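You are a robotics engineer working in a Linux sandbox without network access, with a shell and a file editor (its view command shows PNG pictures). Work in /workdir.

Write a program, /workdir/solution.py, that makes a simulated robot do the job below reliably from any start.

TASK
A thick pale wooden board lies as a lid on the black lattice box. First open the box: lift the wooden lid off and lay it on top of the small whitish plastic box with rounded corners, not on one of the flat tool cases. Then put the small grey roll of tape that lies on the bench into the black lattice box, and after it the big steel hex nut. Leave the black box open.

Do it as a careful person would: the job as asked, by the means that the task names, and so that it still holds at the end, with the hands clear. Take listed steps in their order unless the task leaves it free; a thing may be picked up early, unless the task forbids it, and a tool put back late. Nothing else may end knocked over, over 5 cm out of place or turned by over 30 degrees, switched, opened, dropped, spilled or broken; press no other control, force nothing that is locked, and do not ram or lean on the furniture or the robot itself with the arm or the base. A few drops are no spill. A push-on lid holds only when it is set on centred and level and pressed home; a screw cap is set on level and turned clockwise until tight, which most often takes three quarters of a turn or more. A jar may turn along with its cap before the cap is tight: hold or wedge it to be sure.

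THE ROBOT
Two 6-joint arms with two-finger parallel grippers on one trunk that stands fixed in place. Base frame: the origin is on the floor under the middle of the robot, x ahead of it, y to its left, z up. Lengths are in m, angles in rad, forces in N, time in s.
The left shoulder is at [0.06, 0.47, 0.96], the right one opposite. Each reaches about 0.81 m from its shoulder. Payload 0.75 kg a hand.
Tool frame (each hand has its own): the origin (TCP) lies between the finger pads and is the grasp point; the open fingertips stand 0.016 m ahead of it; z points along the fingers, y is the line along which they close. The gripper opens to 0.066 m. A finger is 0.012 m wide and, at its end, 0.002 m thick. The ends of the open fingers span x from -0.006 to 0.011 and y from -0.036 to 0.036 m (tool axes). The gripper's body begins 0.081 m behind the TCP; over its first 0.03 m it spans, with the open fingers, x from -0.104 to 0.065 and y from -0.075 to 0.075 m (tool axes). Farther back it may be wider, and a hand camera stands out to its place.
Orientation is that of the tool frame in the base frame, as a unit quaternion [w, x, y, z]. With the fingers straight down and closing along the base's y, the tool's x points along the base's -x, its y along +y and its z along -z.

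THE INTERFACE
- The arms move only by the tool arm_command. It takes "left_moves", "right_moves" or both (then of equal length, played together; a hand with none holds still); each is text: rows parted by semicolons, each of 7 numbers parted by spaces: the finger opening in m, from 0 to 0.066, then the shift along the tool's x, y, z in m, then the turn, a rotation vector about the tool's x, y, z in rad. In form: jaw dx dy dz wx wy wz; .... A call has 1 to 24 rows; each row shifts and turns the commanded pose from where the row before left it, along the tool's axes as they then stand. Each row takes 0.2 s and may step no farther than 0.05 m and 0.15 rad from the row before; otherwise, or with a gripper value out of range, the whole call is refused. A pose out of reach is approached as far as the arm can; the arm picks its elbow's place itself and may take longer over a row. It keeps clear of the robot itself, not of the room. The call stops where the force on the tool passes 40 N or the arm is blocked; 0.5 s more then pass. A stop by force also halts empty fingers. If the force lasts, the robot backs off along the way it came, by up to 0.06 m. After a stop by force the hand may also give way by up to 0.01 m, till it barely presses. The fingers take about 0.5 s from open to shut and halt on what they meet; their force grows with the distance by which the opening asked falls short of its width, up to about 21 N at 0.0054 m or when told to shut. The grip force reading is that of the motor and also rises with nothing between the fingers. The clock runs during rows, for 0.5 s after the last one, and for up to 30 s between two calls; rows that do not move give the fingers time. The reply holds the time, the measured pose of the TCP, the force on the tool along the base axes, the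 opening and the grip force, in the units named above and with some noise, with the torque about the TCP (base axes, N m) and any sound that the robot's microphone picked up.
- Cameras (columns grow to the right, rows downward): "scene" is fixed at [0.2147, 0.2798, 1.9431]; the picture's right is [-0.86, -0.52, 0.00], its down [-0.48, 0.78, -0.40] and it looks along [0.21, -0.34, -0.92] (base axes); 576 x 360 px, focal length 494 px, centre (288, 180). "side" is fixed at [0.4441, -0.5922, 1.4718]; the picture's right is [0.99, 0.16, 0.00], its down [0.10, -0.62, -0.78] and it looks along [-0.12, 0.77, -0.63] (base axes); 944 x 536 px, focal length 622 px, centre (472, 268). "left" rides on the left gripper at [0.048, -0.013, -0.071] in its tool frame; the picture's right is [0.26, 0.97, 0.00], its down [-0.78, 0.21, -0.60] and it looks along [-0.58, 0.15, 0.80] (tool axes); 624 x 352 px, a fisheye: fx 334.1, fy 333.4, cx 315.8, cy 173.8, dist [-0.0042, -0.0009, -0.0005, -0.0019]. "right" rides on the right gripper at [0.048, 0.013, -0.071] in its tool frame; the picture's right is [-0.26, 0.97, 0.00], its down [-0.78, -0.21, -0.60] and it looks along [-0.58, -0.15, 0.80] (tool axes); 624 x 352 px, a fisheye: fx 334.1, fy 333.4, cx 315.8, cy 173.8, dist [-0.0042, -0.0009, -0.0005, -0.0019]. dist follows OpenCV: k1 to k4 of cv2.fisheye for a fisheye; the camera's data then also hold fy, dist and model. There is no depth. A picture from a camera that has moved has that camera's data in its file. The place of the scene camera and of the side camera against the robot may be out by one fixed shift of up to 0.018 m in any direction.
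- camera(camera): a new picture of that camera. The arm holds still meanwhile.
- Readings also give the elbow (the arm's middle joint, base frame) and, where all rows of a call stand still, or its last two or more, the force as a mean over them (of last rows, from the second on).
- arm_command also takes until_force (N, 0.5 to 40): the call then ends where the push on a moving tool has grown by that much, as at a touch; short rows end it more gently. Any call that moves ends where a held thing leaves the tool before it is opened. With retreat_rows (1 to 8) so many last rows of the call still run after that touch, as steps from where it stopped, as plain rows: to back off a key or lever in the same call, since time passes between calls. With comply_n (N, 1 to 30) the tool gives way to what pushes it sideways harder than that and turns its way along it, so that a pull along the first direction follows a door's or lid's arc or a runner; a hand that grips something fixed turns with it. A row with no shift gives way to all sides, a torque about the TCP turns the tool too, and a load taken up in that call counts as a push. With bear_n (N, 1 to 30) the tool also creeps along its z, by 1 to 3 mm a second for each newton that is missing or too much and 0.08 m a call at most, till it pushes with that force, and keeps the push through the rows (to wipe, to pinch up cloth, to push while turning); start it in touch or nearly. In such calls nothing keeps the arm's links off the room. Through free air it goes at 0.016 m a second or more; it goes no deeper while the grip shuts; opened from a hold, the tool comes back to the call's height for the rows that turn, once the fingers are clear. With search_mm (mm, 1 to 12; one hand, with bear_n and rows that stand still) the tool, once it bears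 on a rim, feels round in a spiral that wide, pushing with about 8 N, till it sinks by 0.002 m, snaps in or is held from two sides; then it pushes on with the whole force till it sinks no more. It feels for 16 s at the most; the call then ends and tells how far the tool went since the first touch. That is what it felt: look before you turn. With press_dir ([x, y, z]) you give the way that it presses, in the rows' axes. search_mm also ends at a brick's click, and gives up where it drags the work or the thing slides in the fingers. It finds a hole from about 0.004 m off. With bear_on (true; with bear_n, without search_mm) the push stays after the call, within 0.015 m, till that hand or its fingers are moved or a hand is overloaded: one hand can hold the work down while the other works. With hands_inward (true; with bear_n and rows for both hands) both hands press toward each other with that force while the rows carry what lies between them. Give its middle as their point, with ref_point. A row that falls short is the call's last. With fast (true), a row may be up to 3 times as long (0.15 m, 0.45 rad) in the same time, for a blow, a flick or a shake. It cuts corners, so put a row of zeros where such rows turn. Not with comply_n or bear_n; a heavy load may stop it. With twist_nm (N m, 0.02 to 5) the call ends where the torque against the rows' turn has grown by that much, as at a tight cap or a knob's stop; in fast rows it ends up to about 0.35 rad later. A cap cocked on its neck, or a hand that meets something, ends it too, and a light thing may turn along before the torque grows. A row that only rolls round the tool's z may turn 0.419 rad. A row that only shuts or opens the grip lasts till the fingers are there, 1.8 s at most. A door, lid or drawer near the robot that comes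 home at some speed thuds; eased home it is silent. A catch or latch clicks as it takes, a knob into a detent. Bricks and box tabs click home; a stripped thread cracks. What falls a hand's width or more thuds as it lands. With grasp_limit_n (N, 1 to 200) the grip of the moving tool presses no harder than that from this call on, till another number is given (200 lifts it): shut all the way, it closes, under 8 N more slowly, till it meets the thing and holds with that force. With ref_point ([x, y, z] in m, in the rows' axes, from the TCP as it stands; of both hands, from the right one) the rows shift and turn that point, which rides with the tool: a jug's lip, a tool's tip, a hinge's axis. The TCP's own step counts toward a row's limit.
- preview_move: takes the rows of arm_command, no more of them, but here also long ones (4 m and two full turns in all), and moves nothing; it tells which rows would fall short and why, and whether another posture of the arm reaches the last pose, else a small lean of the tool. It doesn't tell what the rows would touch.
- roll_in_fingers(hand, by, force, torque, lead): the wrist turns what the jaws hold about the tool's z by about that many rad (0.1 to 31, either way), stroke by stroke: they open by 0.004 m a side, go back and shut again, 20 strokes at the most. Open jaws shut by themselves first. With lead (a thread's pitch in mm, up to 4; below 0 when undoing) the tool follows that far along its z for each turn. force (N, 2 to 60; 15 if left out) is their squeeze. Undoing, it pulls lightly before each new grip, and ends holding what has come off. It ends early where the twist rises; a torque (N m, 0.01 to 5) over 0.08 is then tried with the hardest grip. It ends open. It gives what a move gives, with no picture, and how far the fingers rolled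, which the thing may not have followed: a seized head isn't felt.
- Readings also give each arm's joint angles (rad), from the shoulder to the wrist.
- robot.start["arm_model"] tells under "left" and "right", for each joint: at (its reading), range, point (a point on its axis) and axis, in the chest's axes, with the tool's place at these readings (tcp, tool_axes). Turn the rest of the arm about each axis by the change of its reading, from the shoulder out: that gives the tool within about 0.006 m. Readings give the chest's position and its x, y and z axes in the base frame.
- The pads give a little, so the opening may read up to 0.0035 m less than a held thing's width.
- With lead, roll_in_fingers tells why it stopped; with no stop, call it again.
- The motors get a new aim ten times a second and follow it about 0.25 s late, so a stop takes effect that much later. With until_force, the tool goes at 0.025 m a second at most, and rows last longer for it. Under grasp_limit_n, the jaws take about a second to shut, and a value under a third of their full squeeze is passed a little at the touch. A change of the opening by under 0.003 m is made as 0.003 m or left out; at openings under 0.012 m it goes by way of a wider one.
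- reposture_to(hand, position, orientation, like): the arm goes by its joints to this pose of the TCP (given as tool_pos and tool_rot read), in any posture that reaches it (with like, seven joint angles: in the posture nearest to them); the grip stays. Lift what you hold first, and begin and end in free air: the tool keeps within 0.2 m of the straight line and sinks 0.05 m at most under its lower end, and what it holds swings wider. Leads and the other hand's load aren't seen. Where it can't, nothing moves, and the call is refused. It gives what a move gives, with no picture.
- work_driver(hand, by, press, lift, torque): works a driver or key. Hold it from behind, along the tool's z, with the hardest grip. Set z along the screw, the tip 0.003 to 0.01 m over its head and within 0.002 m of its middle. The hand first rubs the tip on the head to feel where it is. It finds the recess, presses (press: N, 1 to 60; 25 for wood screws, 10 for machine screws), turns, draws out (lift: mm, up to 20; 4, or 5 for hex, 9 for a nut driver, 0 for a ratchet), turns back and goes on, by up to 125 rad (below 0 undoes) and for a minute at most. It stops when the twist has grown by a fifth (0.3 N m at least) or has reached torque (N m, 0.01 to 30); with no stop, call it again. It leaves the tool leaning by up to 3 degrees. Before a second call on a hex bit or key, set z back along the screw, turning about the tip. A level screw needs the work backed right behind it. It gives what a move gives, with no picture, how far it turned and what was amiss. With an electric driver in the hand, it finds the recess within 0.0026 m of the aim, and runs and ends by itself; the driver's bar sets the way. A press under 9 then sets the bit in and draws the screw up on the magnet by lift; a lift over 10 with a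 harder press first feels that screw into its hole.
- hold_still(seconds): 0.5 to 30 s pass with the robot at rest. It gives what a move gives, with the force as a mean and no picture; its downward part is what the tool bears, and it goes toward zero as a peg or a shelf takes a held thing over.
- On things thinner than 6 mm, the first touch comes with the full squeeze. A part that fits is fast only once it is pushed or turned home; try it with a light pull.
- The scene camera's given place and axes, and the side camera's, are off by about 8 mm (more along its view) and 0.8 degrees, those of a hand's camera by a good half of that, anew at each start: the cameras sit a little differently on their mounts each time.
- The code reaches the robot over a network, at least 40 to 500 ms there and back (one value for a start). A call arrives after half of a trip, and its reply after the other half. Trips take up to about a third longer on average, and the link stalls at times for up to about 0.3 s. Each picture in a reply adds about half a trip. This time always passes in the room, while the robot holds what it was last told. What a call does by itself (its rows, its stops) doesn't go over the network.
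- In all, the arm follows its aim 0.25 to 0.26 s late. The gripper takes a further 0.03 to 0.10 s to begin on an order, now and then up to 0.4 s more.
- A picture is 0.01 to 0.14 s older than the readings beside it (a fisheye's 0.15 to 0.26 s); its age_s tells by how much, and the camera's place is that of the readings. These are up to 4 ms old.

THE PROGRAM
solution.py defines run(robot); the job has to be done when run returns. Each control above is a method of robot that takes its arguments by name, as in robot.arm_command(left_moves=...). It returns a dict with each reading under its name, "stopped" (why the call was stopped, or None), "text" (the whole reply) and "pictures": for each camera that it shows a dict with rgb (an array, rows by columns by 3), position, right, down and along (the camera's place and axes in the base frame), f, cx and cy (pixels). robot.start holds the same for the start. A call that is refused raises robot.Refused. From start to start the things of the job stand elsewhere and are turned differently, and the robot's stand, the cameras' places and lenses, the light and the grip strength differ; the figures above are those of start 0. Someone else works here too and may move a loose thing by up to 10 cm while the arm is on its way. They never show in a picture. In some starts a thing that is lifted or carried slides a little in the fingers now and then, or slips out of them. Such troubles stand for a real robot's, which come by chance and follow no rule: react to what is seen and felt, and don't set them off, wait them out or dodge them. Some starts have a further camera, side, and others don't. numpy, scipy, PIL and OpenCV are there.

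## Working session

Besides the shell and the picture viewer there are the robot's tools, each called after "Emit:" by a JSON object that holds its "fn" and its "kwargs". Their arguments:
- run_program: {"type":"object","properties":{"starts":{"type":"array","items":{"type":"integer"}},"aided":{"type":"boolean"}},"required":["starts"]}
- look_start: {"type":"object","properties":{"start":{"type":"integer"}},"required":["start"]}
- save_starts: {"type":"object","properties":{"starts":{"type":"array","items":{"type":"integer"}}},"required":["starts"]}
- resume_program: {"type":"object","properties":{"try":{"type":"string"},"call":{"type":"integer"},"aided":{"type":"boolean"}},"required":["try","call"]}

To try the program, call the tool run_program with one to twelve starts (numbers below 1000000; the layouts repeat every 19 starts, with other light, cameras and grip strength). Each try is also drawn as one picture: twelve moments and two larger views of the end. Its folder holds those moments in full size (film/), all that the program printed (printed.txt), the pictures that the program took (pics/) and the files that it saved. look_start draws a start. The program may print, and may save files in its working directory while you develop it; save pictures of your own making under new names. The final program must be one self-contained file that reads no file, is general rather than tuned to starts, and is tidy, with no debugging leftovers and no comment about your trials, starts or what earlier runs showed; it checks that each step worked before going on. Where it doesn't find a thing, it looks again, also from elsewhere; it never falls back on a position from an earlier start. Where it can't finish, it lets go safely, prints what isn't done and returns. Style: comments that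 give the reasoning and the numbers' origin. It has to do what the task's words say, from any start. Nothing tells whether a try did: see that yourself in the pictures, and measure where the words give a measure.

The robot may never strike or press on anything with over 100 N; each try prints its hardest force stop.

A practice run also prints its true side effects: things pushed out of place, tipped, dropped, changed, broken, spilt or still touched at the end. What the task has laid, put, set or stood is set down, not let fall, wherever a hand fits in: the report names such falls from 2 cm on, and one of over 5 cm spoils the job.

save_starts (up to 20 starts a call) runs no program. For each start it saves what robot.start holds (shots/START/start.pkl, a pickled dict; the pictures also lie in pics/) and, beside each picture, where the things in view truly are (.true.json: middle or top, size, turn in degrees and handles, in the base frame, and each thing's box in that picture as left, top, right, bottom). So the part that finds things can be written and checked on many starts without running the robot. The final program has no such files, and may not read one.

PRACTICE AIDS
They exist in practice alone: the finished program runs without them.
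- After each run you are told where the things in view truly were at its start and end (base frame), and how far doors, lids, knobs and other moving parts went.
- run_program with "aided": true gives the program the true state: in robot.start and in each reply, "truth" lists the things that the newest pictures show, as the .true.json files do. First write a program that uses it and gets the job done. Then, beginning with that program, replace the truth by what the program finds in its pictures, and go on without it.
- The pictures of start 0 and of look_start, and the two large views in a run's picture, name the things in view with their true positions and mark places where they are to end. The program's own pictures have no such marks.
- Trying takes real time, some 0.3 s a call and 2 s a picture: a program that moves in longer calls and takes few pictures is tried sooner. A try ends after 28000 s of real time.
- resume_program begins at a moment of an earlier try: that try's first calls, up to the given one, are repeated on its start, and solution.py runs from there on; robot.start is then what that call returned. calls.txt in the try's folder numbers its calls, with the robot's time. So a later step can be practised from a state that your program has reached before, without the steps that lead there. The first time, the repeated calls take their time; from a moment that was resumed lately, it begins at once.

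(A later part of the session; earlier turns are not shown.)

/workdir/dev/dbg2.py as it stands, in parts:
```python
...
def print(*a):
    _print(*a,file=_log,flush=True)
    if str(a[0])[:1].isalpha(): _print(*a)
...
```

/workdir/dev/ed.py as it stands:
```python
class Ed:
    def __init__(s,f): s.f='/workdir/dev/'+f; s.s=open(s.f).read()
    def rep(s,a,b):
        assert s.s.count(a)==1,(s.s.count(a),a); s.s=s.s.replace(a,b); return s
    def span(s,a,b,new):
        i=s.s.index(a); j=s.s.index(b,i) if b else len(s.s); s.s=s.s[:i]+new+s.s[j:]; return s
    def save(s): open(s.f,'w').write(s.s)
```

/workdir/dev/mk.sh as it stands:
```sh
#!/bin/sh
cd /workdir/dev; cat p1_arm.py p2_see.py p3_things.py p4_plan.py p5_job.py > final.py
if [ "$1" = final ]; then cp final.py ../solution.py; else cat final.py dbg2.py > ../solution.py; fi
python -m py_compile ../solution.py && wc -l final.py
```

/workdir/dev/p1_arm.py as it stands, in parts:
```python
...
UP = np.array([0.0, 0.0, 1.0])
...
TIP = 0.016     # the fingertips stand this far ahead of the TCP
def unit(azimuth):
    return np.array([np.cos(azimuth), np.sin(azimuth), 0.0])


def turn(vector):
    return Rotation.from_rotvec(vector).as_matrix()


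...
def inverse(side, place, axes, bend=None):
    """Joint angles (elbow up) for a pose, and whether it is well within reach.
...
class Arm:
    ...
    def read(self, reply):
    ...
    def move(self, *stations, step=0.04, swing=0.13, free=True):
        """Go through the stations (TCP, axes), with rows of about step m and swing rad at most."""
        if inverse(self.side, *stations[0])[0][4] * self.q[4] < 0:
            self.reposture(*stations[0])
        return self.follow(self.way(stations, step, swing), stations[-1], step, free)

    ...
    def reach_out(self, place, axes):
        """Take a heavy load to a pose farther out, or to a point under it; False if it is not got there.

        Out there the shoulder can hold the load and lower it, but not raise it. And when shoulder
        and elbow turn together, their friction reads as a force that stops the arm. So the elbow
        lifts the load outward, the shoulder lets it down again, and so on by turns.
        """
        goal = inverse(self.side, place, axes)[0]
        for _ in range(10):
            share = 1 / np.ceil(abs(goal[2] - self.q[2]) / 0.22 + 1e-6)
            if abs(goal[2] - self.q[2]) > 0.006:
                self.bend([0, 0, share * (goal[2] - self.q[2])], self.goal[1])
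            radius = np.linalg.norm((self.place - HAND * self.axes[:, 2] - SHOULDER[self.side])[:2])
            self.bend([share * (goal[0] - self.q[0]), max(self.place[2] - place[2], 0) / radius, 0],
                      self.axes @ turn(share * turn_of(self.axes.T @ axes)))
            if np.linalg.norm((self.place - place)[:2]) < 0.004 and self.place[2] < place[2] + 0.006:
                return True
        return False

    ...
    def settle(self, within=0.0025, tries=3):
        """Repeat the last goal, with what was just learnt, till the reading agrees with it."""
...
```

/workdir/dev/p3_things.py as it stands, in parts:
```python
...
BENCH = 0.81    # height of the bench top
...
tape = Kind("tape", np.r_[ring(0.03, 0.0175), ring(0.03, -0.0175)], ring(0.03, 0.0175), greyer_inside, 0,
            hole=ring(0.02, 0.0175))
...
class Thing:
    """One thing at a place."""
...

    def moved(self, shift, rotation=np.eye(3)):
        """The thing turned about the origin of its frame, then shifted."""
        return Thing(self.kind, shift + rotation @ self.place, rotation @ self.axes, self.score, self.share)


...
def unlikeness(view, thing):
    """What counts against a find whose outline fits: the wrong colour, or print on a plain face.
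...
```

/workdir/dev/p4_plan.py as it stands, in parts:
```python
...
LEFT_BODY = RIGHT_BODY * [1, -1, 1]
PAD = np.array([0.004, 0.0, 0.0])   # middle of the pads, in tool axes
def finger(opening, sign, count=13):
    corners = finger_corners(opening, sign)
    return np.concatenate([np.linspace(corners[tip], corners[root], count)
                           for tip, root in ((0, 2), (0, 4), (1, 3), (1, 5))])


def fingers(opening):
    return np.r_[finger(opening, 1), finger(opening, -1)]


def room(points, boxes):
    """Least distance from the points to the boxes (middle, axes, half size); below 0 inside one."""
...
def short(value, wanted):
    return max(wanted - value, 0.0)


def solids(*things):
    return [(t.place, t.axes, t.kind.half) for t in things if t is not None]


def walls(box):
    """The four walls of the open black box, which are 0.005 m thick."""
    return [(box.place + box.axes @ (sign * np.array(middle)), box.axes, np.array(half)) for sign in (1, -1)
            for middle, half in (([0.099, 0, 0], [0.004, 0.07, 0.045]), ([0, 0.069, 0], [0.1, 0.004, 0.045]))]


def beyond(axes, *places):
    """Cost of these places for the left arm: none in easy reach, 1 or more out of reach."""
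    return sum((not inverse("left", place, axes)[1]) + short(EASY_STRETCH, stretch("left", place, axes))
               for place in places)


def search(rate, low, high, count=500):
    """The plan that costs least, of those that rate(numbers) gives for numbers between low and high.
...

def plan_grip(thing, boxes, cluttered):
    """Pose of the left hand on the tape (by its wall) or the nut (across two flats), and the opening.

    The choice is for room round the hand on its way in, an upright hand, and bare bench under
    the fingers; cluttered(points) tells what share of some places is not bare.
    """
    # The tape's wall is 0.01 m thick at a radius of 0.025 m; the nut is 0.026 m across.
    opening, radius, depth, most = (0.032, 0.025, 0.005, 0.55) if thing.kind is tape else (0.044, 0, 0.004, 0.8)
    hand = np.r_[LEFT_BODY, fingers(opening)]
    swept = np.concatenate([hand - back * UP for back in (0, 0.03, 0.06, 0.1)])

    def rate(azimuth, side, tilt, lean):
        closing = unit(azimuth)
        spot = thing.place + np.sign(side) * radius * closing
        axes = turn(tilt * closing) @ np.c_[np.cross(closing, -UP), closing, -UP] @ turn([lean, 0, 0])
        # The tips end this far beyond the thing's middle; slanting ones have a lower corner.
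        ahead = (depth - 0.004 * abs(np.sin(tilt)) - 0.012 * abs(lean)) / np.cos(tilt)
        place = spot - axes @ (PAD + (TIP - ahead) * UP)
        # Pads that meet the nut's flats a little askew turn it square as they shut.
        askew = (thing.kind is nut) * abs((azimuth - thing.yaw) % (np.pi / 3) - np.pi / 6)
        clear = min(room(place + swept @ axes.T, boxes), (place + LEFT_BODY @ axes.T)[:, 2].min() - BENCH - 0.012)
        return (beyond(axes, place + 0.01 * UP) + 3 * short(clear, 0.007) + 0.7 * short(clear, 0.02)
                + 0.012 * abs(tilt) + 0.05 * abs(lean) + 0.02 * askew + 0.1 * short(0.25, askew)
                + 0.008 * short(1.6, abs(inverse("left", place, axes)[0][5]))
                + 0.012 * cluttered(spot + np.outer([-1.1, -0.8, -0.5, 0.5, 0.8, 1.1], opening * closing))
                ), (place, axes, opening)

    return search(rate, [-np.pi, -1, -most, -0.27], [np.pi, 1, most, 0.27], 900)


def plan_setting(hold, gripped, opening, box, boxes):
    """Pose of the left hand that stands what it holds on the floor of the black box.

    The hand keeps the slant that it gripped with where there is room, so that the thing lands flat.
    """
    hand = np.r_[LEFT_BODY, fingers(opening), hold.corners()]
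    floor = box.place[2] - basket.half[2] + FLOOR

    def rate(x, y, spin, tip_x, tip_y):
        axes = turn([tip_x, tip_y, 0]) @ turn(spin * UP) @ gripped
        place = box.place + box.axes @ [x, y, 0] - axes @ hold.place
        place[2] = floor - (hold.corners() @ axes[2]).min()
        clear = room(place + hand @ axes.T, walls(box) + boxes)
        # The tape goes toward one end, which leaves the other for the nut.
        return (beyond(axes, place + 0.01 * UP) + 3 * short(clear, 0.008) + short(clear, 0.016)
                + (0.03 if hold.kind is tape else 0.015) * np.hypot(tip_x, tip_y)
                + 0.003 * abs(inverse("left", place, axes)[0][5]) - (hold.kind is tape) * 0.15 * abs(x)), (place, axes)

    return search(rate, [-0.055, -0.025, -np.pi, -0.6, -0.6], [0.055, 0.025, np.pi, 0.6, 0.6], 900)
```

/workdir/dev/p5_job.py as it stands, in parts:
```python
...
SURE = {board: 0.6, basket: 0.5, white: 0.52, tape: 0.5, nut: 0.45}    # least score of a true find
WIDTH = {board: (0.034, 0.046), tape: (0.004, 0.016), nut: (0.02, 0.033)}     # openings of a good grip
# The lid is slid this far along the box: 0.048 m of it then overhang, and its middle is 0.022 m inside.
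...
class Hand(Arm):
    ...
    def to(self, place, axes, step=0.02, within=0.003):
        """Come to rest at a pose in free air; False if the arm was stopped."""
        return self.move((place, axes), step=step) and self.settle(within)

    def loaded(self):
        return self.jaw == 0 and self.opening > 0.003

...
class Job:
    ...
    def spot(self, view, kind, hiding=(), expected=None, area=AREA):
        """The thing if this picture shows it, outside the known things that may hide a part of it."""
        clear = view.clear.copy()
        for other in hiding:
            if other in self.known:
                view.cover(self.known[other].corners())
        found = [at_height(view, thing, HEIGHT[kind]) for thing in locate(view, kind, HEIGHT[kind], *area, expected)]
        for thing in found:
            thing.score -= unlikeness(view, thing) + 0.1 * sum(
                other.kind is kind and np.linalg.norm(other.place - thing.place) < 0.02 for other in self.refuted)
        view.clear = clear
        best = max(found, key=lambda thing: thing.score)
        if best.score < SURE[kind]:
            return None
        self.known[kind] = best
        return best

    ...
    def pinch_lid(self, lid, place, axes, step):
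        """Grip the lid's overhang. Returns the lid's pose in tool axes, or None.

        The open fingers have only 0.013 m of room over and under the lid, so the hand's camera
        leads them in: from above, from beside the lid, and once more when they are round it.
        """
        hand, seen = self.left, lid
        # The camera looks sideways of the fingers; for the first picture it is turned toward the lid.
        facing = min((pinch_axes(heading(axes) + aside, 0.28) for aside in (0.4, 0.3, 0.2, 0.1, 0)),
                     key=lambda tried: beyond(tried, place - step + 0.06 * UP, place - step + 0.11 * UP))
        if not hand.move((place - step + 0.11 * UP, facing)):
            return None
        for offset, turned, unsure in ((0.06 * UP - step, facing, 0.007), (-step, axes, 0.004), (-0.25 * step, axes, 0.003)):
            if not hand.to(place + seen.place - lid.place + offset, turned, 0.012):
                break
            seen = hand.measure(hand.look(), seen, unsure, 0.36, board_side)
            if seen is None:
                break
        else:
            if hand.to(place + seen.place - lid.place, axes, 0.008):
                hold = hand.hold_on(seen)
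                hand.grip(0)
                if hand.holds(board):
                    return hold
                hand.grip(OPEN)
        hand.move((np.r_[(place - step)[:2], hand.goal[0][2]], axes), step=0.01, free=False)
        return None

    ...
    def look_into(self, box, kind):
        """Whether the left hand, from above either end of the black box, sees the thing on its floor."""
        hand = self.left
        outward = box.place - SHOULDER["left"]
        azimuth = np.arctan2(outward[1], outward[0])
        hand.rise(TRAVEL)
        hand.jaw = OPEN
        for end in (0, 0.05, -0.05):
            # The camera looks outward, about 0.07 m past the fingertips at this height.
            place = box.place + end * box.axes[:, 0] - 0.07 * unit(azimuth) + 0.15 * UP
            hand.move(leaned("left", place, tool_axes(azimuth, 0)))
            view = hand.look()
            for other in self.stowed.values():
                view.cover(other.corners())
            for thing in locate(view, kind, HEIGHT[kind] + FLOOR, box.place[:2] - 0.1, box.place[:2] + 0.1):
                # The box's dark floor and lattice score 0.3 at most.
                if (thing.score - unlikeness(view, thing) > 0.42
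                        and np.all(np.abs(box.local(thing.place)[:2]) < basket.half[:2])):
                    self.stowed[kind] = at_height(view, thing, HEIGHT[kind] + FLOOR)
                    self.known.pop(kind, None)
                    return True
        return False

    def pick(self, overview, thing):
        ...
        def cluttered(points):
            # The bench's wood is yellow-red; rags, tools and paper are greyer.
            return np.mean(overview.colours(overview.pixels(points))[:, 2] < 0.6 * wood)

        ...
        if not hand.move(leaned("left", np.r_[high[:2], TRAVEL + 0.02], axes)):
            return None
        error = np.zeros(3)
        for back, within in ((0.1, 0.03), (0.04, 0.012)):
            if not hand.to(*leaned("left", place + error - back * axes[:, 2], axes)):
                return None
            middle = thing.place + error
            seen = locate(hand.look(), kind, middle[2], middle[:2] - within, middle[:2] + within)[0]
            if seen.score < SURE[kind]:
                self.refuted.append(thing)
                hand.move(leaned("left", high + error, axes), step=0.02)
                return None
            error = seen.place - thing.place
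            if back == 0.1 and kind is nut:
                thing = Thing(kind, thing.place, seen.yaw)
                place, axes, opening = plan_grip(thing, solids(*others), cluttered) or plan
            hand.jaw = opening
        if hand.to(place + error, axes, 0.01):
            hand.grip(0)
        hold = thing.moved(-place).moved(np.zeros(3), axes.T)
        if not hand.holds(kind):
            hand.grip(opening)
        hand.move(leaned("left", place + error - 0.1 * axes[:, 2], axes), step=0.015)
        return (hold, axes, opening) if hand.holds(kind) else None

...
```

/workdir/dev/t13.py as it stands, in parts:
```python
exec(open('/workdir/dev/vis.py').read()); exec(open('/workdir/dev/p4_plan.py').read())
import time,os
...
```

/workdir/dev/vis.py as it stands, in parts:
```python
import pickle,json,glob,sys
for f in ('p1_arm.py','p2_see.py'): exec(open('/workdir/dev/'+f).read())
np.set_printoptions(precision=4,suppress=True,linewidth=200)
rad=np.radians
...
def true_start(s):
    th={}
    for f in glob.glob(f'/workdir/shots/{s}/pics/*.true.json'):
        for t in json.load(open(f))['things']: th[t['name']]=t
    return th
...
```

```bash
cd /workdir/dev; cat > e30.py <<'EOF'
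from ed import Ed
Ed('p1_arm.py').rep('''        goal = inverse(self.side, place, axes)[0]
        for _ in range(10):
''','''        goal = inverse(self.side, place, axes)[0]
        if goal[2] > self.q[2] + 0.06:
            # The elbow alone would drop the load on its way inward; there the shoulder can raise it.
            return self.move((place, axes), step=0.02) and self.settle(0.006, 1)
        for _ in range(10):
''').save()
Ed('p4_plan.py').span('def plan_grip(','def plan_setting(','''def room_by_tape(points, roll):
    """Least distance from the points to the tape's wall, which is 0.01 m thick at a radius of 0.025 m."""
    local = points - roll.place
    return room(np.c_[np.hypot(*local.T[:2]) - 0.025, local[:, 2]], [(0, np.eye(2), [0.005, tape.half[2]])])


def plan_grip(thing, boxes, cluttered):
    """Pose of the left hand on the tape (by its wall) or the nut (across two flats), and the opening.

    The choice is for room round the hand on its way in, an upright hand, and bare bench under
    the fingers; cluttered(points) tells what share of some places is not bare.
    """
    # One finger goes down the tape's hole, so the hand aims near its top. The nut is 0.026 m across.
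    opening, radius, height, deepest, most = ((0.034, 0.023, 0.013, 0.018, 0.6) if thing.kind is tape
                                              else (0.044, 0, 0, 0.004, 0.8))
    hand = np.r_[LEFT_BODY, fingers(opening)]
    swept = np.concatenate([hand - back * UP for back in (0, 0.03, 0.06, 0.1)])
    tips = np.r_[finger(opening, 1, 31), finger(opening, -1, 31)]

    def rate(azimuth, side, tilt, lean, share):
        closing = unit(azimuth)
        spot = thing.place + np.sign(side) * radius * closing + height * UP
        axes = turn(tilt * closing) @ np.c_[np.cross(closing, -UP), closing, -UP] @ turn([lean, 0, 0])
        # The tips end this far beyond that spot; slanting ones have a lower corner.
        ahead = (share * deepest - 0.004 * abs(np.sin(tilt)) - 0.012 * abs(lean)) / np.cos(tilt)
        place = spot - axes @ (PAD + (TIP - ahead) * UP)
        if thing.kind is tape:
            awkward = 2.5 * short(room_by_tape(place + tips @ axes.T, thing), 0.006)
        else:
            # Pads that meet the nut's flats a little askew turn it square as they shut.
            askew = abs((azimuth - thing.yaw) % (np.pi / 3) - np.pi / 6)
            awkward = 0.02 * askew + 0.1 * short(0.25, askew)
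        clear = min(room(place + swept @ axes.T, boxes), (place + LEFT_BODY @ axes.T)[:, 2].min() - BENCH - 0.012)
        return (beyond(axes, place + 0.01 * UP) + 3 * short(clear, 0.007) + 0.7 * short(clear, 0.02)
                + 0.012 * abs(tilt) + 0.05 * abs(lean) + awkward + 0.02 * (1 - share)
                + 0.008 * short(1.6, abs(inverse("left", place, axes)[0][5]))
                + 0.012 * cluttered(spot - height * UP + np.outer([-1.1, -0.8, -0.5, 0.5, 0.8, 1.1], opening * closing))
                ), (place, axes, opening)

    return search(rate, [-np.pi, -1, -most, -0.27, 0.6 if thing.kind is tape else 1], [np.pi, 1, most, 0.27, 1], 900)


''').save()
EOF
python e30.py; ./mk.sh; cat t13.py; cat vis.py
```

```text
1344 final.py
exec(open('/workdir/dev/vis.py').read()); exec(open('/workdir/dev/p4_plan.py').read())
import time,os
deg=np.degrees
def az(A): return deg(np.arctan2(A[1,2],A[0,2]))
def tl(A): return deg(np.arccos(-A[2,2]))
for s in (map(int,sys.argv[1:]) if sys.argv[1:] else range(19)):
    T=true_start(s); g=lambda n,k,d=0: Thing(k,T[n]['centre'],rad(T[n]['yaw'])+d)
    lid,box,st,tp,nt=g('shelf board',board),g('plastic basket',basket),g('screw assortment box',white),g('tape roll',tape),g('hex nut',nut,np.pi/6)
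    rag=[(np.array(T['bundled rag']['centre']),np.eye(3),np.array([.048,.035,.017]))]
    cart=[(np.array([tp.place[0]+.045,tp.place[1]-.45,.91]),turn([0,0,rad(2)]),np.array([.1,.13,.1])),(np.array([tp.place[0]+.33,tp.place[1]-.17,.89]),np.eye(3),np.array([.11,.1,.08]))]
    u=box.axes[:,0]*(1 if box.axes[:,0]@unit(-.6)<0 else -1); t0=time.time()
    o="%2d"%s
    lid=Thing(board,lid.place+.078*u,lid.yaw); nom=Thing(board,PAD+0.058*UP,pinch_axes(0,0).T@turn([0,0,np.pi/4])); nom.kind=board; a0=heading(plan_laying(nom,st,box,[tp,nt])[1]); p,A,stp=plan_pinch(lid,box,[st,tp,nt],a0); A0=pinch_axes(heading(A),0); lev=leverage(p,A); hold=Thing(board,A0.T@(lid.place-p),A0.T@lid.axes)
    H=np.r_[LEFT_BODY,fingers(OPEN)]; f=unit(rad(az(A))); edge=(board.half[:2]/np.abs(f@lid.axes)[:2]).min(); r=hold.place[2]-TIP
    o+=' | lev %.2f'%lev; o+=' pinch dr %2.0f in %3.0f/%2.0f'%(90-tl(A),deg(np.arctan2(stp[1],stp[0])),np.linalg.norm(stp)*1e3); o+=' az %2.0f r %2.0f d %2.0f cl %2.0f'%(az(A),r*1e3,(edge-r)*1e3,1e3*min(room(p-u*stp+H@A.T,solids(st,tp)+rag) for u in(0,.5,1)))
    p,A=plan_laying(hold,st,box,[tp,nt]); A0=pinch_axes(heading(A),0); lid=Thing(board,p+A0@hold.place,A0@hold.axes); L=lid.place+surface(-board.half,board.half)@lid.axes.T
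    o+=' | a0 %3.0f dr %2.0f q2 %.2f'%(deg(a0),90-tl(A),inverse('left',p,A)[0][2]); o+=' lay az %3.0f off %3.0f %3.0f fin %2.0f cart %3.0f %3.0f bask %3.0f rag %2.0f'%(az(A),*((lid.place-st.place)@st.axes)[:2]*1e3,1e3*room(p+H@A.T,solids(st)),1e3*room(L,cart[:1]),1e3*room(L,cart[1:]),1e3*room(L,solids(box)),1e3*room(p+H@A.T,rag+solids(tp)))
    print(o); o='      '
    if os.environ.get('Q'): continue
    inside=[]
    for t,oth in((tp,[nt]),(nt,[])):
        B=solids(lid,st,box,*oth); p,A,op=plan_grip(t,B,lambda pts:np.mean([room(q[None],rag)<.003 for q in pts])); Hh=np.r_[LEFT_BODY,fingers(op)]
        o+=' | ln %2.0f'%deg(A[2,1]); o+=' %s tilt %2.0f q6 %4.1f cl %2.0f'%(t.kind.name,tl(A),inverse('left',p,A)[0][5],1e3*room(p+Hh@A.T,B+rag))
        hold=Thing(t.kind,A.T@(t.place-p),A.T@t.axes); p,A=plan_setting(hold,A,op,box,solids(lid,*inside)); n=Thing(t.kind,p+A@hold.place,A@hold.axes)
        o+=' set %3.0f ask %2.0f cl %2.0f'%(((n.place-box.place)@box.axes)[0]*1e3,deg(np.arccos(min(n.axes[2,2],1))),1e3*room(p+Hh@A.T,walls(box)+solids(lid,*inside))); inside.append(Thing(t.kind,n.place,0))
    print(o,'%.1fs'%(time.time()-t0))
import pickle,json,glob,sys
for f in ('p1_arm.py','p2_see.py'): exec(open('/workdir/dev/'+f).read())
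np.set_printoptions(precision=4,suppress=True,linewidth=200)
rad=np.radians
def start(s): return pickle.load(open(f'/workdir/shots/{s}/start.pkl','rb'))
def true_start(s):
    th={}
    for f in glob.glob(f'/workdir/shots/{s}/pics/*.true.json'):
        for t in json.load(open(f))['things']: th[t['name']]=t
    return th
def pose(r,h): return np.array(r[h+'_tool_pos'],float),Rotation.from_quat(np.roll(r[h+'_tool_rot'],-1)).as_matrix()
def canvas(v,k=1): return cv2.resize(np.ascontiguousarray(v.picture['rgb'][...,::-1]),None,fx=k,fy=k,interpolation=cv2.INTER_CUBIC)
def dots(im,v,pts,col,k=1,r=1):
    px=v.pixels(pts)
    for p,s in zip(px,v.sees(px)): cv2.circle(im,tuple(np.round(((p+.5)*k-.5)*16).astype(int).clip(-1e6,1e6).astype(int)),r*12,col if s else (255,0,255),-1,cv2.LINE_AA,4)
def sheet(ims,cols,out):
    H=max(i.shape[0] for i in ims);W=max(i.shape[1] for i in ims);rows=(len(ims)+cols-1)//cols
    M=np.zeros((rows*H,cols*W,3),np.uint8)
    for k,i in enumerate(ims): M[k//cols*H:k//cols*H+i.shape[0],k%cols*W:k%cols*W+i.shape[1]]=i
    cv2.imwrite(out,M)
def label(im,t,y=16): cv2.putText(im,t,(4,y),0,.5,(0,0,0),3); cv2.putText(im,t,(4,y),0,.5,(0,255,255),1); return im
exec(open('/workdir/dev/p3_things.py').read())
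class Eye:
    def __init__(s,st,h):
        v=View(st['pictures'][h]); p,R=pose(st,h)
        n,_,s.sc,_=match_edges(v,lambda e:finger_edges(st[h+'_opening']),lambda n:(p+R@n*.004,R),np.zeros(3),dark_inside); n=n*.004
        s.shift=n; s.mount=R.T@(v.eye-p); s.turn=v.axes@R
    def view(s,pic,opening=.066):
        v=View(pic); R=v.axes.T@s.turn; p=v.eye-R@s.mount; v.eye=v.eye-R@s.shift; v.pivot=p; v.tool=R
        for sg in(1,-1): v.cover(p+finger_corners(opening,sg)@R.T)
        return v
def tpose(t): return np.array(t['centre'],float),turn([0,0,rad(t['yaw'])])
def pics(L,cam):
    last=L[0][2]; T={t['name']:t for t in last.get('truth',[])}
    for i,(n,kw,r) in enumerate(L):
        if 'left_tool_pos' in r: last=r
        for t in r.get('truth') or []: T[t['name']]=t
        if n=='camera' and kw['camera']==cam: yield i,kw.get('tag',''),r['pictures'][cam],last,dict(T)
```

```bash
cd /workdir/dev; cat > t22.py <<'EOF'
exec(open('/workdir/dev/vis.py').read()); exec(open('/workdir/dev/p4_plan.py').read())
import time
deg=np.degrees
def tl(A): return deg(np.arccos(-A[2,2]))
for s,lp,ly in ((9,(.471,.006),93),(11,(.476,-.01),85),(5,(.492,.003),86),(12,(.425,-.03),88),(16,(.415,-.07),98)):
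    T=true_start(s); g=lambda n,k,d=0: Thing(k,T[n]['centre'],rad(T[n]['yaw'])+d)
    box,st,tp0,nt=g('plastic basket',basket),g('screw assortment box',white),g('tape roll',tape),g('hex nut',nut,np.pi/6)
    lid=Thing(board,[*lp,.92],rad(ly))
    rag=[(np.array(T['bundled rag']['centre']),np.eye(3),np.array([.048,.035,.017]))]
    for dx in (0,.01,.02,.03):
        t=Thing(tape,tp0.place+[dx,0,0],0); t0=time.time()
        B=solids(lid,st,box,nt); p,A,op=plan_grip(t,B,lambda pts:np.mean([room(q[None],rag)<.003 for q in pts])); Hh=np.r_[LEFT_BODY,fingers(op)]
        tips=p+np.r_[finger(op,1,61),finger(op,-1,61)]@A.T
        o='%2d dx %2.0f lean %3.0f tilt %2.0f q6 %4.1f cl %2.0f rag %2.0f ring %.1f depth %2.0f'%(s,dx*1e3,deg(A[2,1]),tl(A),inverse('left',p,A)[0][5],1e3*min(room(p+(Hh-b*UP)@A.T,B) for b in(0,.02,.04,.06,.1)),1e3*room(p+Hh@A.T,rag),1e3*room_by_tape(tips,t),1e3*(.845-(p+A@(PAD+TIP*UP))[2]))
        hold=Thing(t.kind,A.T@(t.place-p),A.T@t.axes); p,A=plan_setting(hold,A,op,box,solids(lid)); n=Thing(t.kind,p+A@hold.place,A@hold.axes)
        print(o,' set %3.0f ask %2.0f cl %2.0f'%(((n.place-box.place)@box.axes)[0]*1e3,deg(np.arccos(min(n.axes[2,2],1))),1e3*room(p+Hh@A.T,walls(box)+solids(lid))),'%.1fs'%(time.time()-t0))
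EOF
python t22.py
```

```text
 9 dx  0 lean  -0 tilt 26 q6 -1.3 cl  7 rag 34 ring 3.8 depth 15  set  42 ask  3 cl 13 3.5s
 9 dx 10 lean   0 tilt 26 q6 -1.2 cl  3 rag 34 ring 3.3 depth 16  set  40 ask  4 cl 14 3.5s
 9 dx 20 lean   0 tilt 34 q6 -1.6 cl  2 rag 29 ring 1.1 depth 15  set  48 ask 10 cl 13 3.6s
 9 dx 30 lean  12 tilt 37 q6  1.2 cl  1 rag 27 ring -0.3 depth 16  set -48 ask 11 cl 15 3.8s
11 dx  0 lean   7 tilt 15 q6  1.9 cl 13 rag 35 ring 4.5 depth 20  set -49 ask  2 cl 16 3.8s
11 dx 10 lean   5 tilt 18 q6  1.8 cl  8 rag 33 ring 3.8 depth 18  set -48 ask  1 cl 16 3.6s
11 dx 20 lean   5 tilt 22 q6  1.9 cl  5 rag 33 ring 2.5 depth 18  set -45 ask  7 cl 17 3.5s
11 dx 30 lean   0 tilt 34 q6 -1.4 cl  3 rag -3 ring 0.6 depth 17  set  50 ask 11 cl 14 3.5s
 5 dx  0 lean  10 tilt 16 q6  1.6 cl 19 rag 34 ring 5.7 depth 17  set -49 ask  1 cl 17 3.5s
 5 dx 10 lean  13 tilt 21 q6  1.6 cl 19 rag 36 ring 5.6 depth 15  set -46 ask  2 cl 17 3.4s
 5 dx 20 lean  -2 tilt 24 q6 -1.4 cl  7 rag 34 ring 4.6 depth 14  set  51 ask  1 cl 13 3.3s
 5 dx 30 lean  -0 tilt 28 q6 -1.2 cl  6 rag -2 ring 2.8 depth 16  set  29 ask  5 cl 14 3.2s
12 dx  0 lean  -4 tilt 16 q6 -1.3 cl  6 rag 34 ring 5.6 depth 20  set -47 ask 10 cl 16 3.1s
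12 dx 10 lean  -5 tilt 21 q6 -1.4 cl  3 rag 34 ring 4.2 depth 20  set  44 ask  6 cl 14 3.1s
12 dx 20 lean   5 tilt 25 q6  1.6 cl  6 rag 30 ring 1.1 depth 20  set -49 ask  6 cl 16 3.1s
12 dx 30 lean  -0 tilt 26 q6  1.1 cl  3 rag 35 ring 3.3 depth 16  set  51 ask  3 cl 14 3.0s
16 dx  0 lean   5 tilt 14 q6  1.1 cl 20 rag 33 ring 6.0 depth 21  set  38 ask  1 cl 15 3.0s
16 dx 10 lean   8 tilt 14 q6  1.1 cl 19 rag 35 ring 6.9 depth 19  set  49 ask  1 cl 15 3.0s
16 dx 20 lean  11 tilt 14 q6  1.1 cl 15 rag 35 ring 6.8 depth 20  set  48 ask  3 cl 16 3.0s
16 dx 30 lean  -0 tilt 18 q6  0.7 cl  7 rag 31 ring 5.9 depth 16  set  47 ask  1 cl 16 3.0s
```

```bash
cd /workdir/dev; sed 's/0.27, 1\], 900)/0.27, 1], 3000)/' p4_plan.py > /tmp/p4x.py; sed 's#/workdir/dev/p4_plan.py#/tmp/p4x.py#; s/(0,.01,.02,.03)/(0,.01,.02)/' t22.py > /tmp/t22x.py; python /tmp/t22x.py
```

```text
 9 dx  0 lean  -0 tilt 25 q6 -1.0 cl  7 rag 39 ring 4.0 depth 15  set  31 ask  1 cl 12 7.6s
 9 dx 10 lean   0 tilt 26 q6 -1.3 cl  3 rag 33 ring 3.5 depth 16  set  50 ask  4 cl 12 7.7s
 9 dx 20 lean   0 tilt 34 q6 -1.6 cl  2 rag 30 ring 1.1 depth 15  set  48 ask 10 cl 13 7.8s
11 dx  0 lean   9 tilt 17 q6  1.9 cl 15 rag 35 ring 4.2 depth 20  set -47 ask  3 cl 17 7.9s
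11 dx 10 lean  -0 tilt 24 q6 -1.1 cl  7 rag 37 ring 4.7 depth 14  set  30 ask  2 cl 14 8.1s
11 dx 20 lean   5 tilt 22 q6  1.8 cl  6 rag 33 ring 2.5 depth 18  set -42 ask  5 cl 17 8.4s
 5 dx  0 lean   8 tilt 15 q6  1.6 cl 17 rag 31 ring 4.5 depth 20  set -47 ask  1 cl 17 8.3s
 5 dx 10 lean  13 tilt 22 q6  1.5 cl 20 rag 34 ring 4.8 depth 16  set -48 ask  5 cl 17 8.2s
 5 dx 20 lean  -0 tilt 23 q6 -1.3 cl  7 rag 33 ring 4.8 depth 14  set  39 ask  0 cl 10 8.1s
12 dx  0 lean   3 tilt 13 q6  1.9 cl 11 rag 33 ring 3.1 depth 21  set  48 ask  4 cl 16 8.2s
12 dx 10 lean   4 tilt 18 q6  1.8 cl  8 rag 33 ring 2.3 depth 21  set  48 ask  8 cl 16 8.4s
12 dx 20 lean   6 tilt 25 q6  1.6 cl  6 rag 31 ring 1.1 depth 20  set -48 ask  7 cl 18 8.3s
16 dx  0 lean   5 tilt 14 q6  1.1 cl 20 rag 33 ring 5.9 depth 21  set  43 ask  0 cl 15 8.0s
16 dx 10 lean   8 tilt 14 q6  1.2 cl 19 rag 34 ring 6.4 depth 20  set  49 ask  1 cl 16 8.2s
16 dx 20 lean  14 tilt 16 q6  1.0 cl 18 rag 35 ring 6.0 depth 19  set  48 ask  4 cl 17 8.5s
```

```bash
cd /workdir/dev; cat > e31.py <<'EOF'
from ed import Ed
Ed('p4_plan.py').rep('0.27, 1], 900)','0.27, 1], 1500)').save()
e=Ed('p5_job.py')
e.rep('''    def loaded(self):
''','''    def close_in(self, place, axes):
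        """The last centimetres to a grip; False if a finger is held up, which must not be taken for sag."""
        sag = self.sag
        if self.move((place, axes), step=0.009) and np.linalg.norm(self.place - place) < 0.008:
            return self.settle(0.003, 2)
        self.sag = sag
        return False

    def loaded(self):
''')
e.rep('if hand.to(place + seen.place - lid.place, axes, 0.008):','if hand.close_in(place + seen.place - lid.place, axes):')
e.rep('if hand.to(place + error, axes, 0.01):','if hand.close_in(place + error, axes):')
e.rep('''            if seen.score < SURE[kind]:
                self.refuted''','''            if seen.score < CLOSE:
                self.refuted''')
e.rep('''                # The box's dark floor and lattice score 0.3 at most.
                if (thing.score - unlikeness(view, thing) > 0.42
''','''                if (thing.score - unlikeness(view, thing) > CLOSE
''')
e.rep('''WIDTH = {''','''CLOSE = 0.42    # the same from close by, where bench, floor and lattice score 0.3 or so
WIDTH = {''')
e.rep('''        for thing in found:
            thing.score -= unlikeness(view, thing) + 0.1 * sum(
                other.kind is kind and np.linalg.norm(other.place - thing.place) < 0.02 for other in self.refuted)
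''','''        for thing in found:
            thing.score -= unlikeness(view, thing) + 0.15 * sum(thing.is_at(other) for other in self.refuted)
            # A small thing that the lid now half hides is believed where it was seen before.
            thing.score += 0.12 * (kind in (tape, nut) and kind in self.known and thing.is_at(self.known[kind]))
''')
e.save()
Ed('p3_things.py').rep('''    def moved(self, shift''','''    def is_at(self, other):
        return other.kind is self.kind and np.linalg.norm(other.place - self.place) < 0.02

    def moved(self, shift''').save()
EOF
python e31.py; ./mk.sh
```

```text
1356 final.py
```

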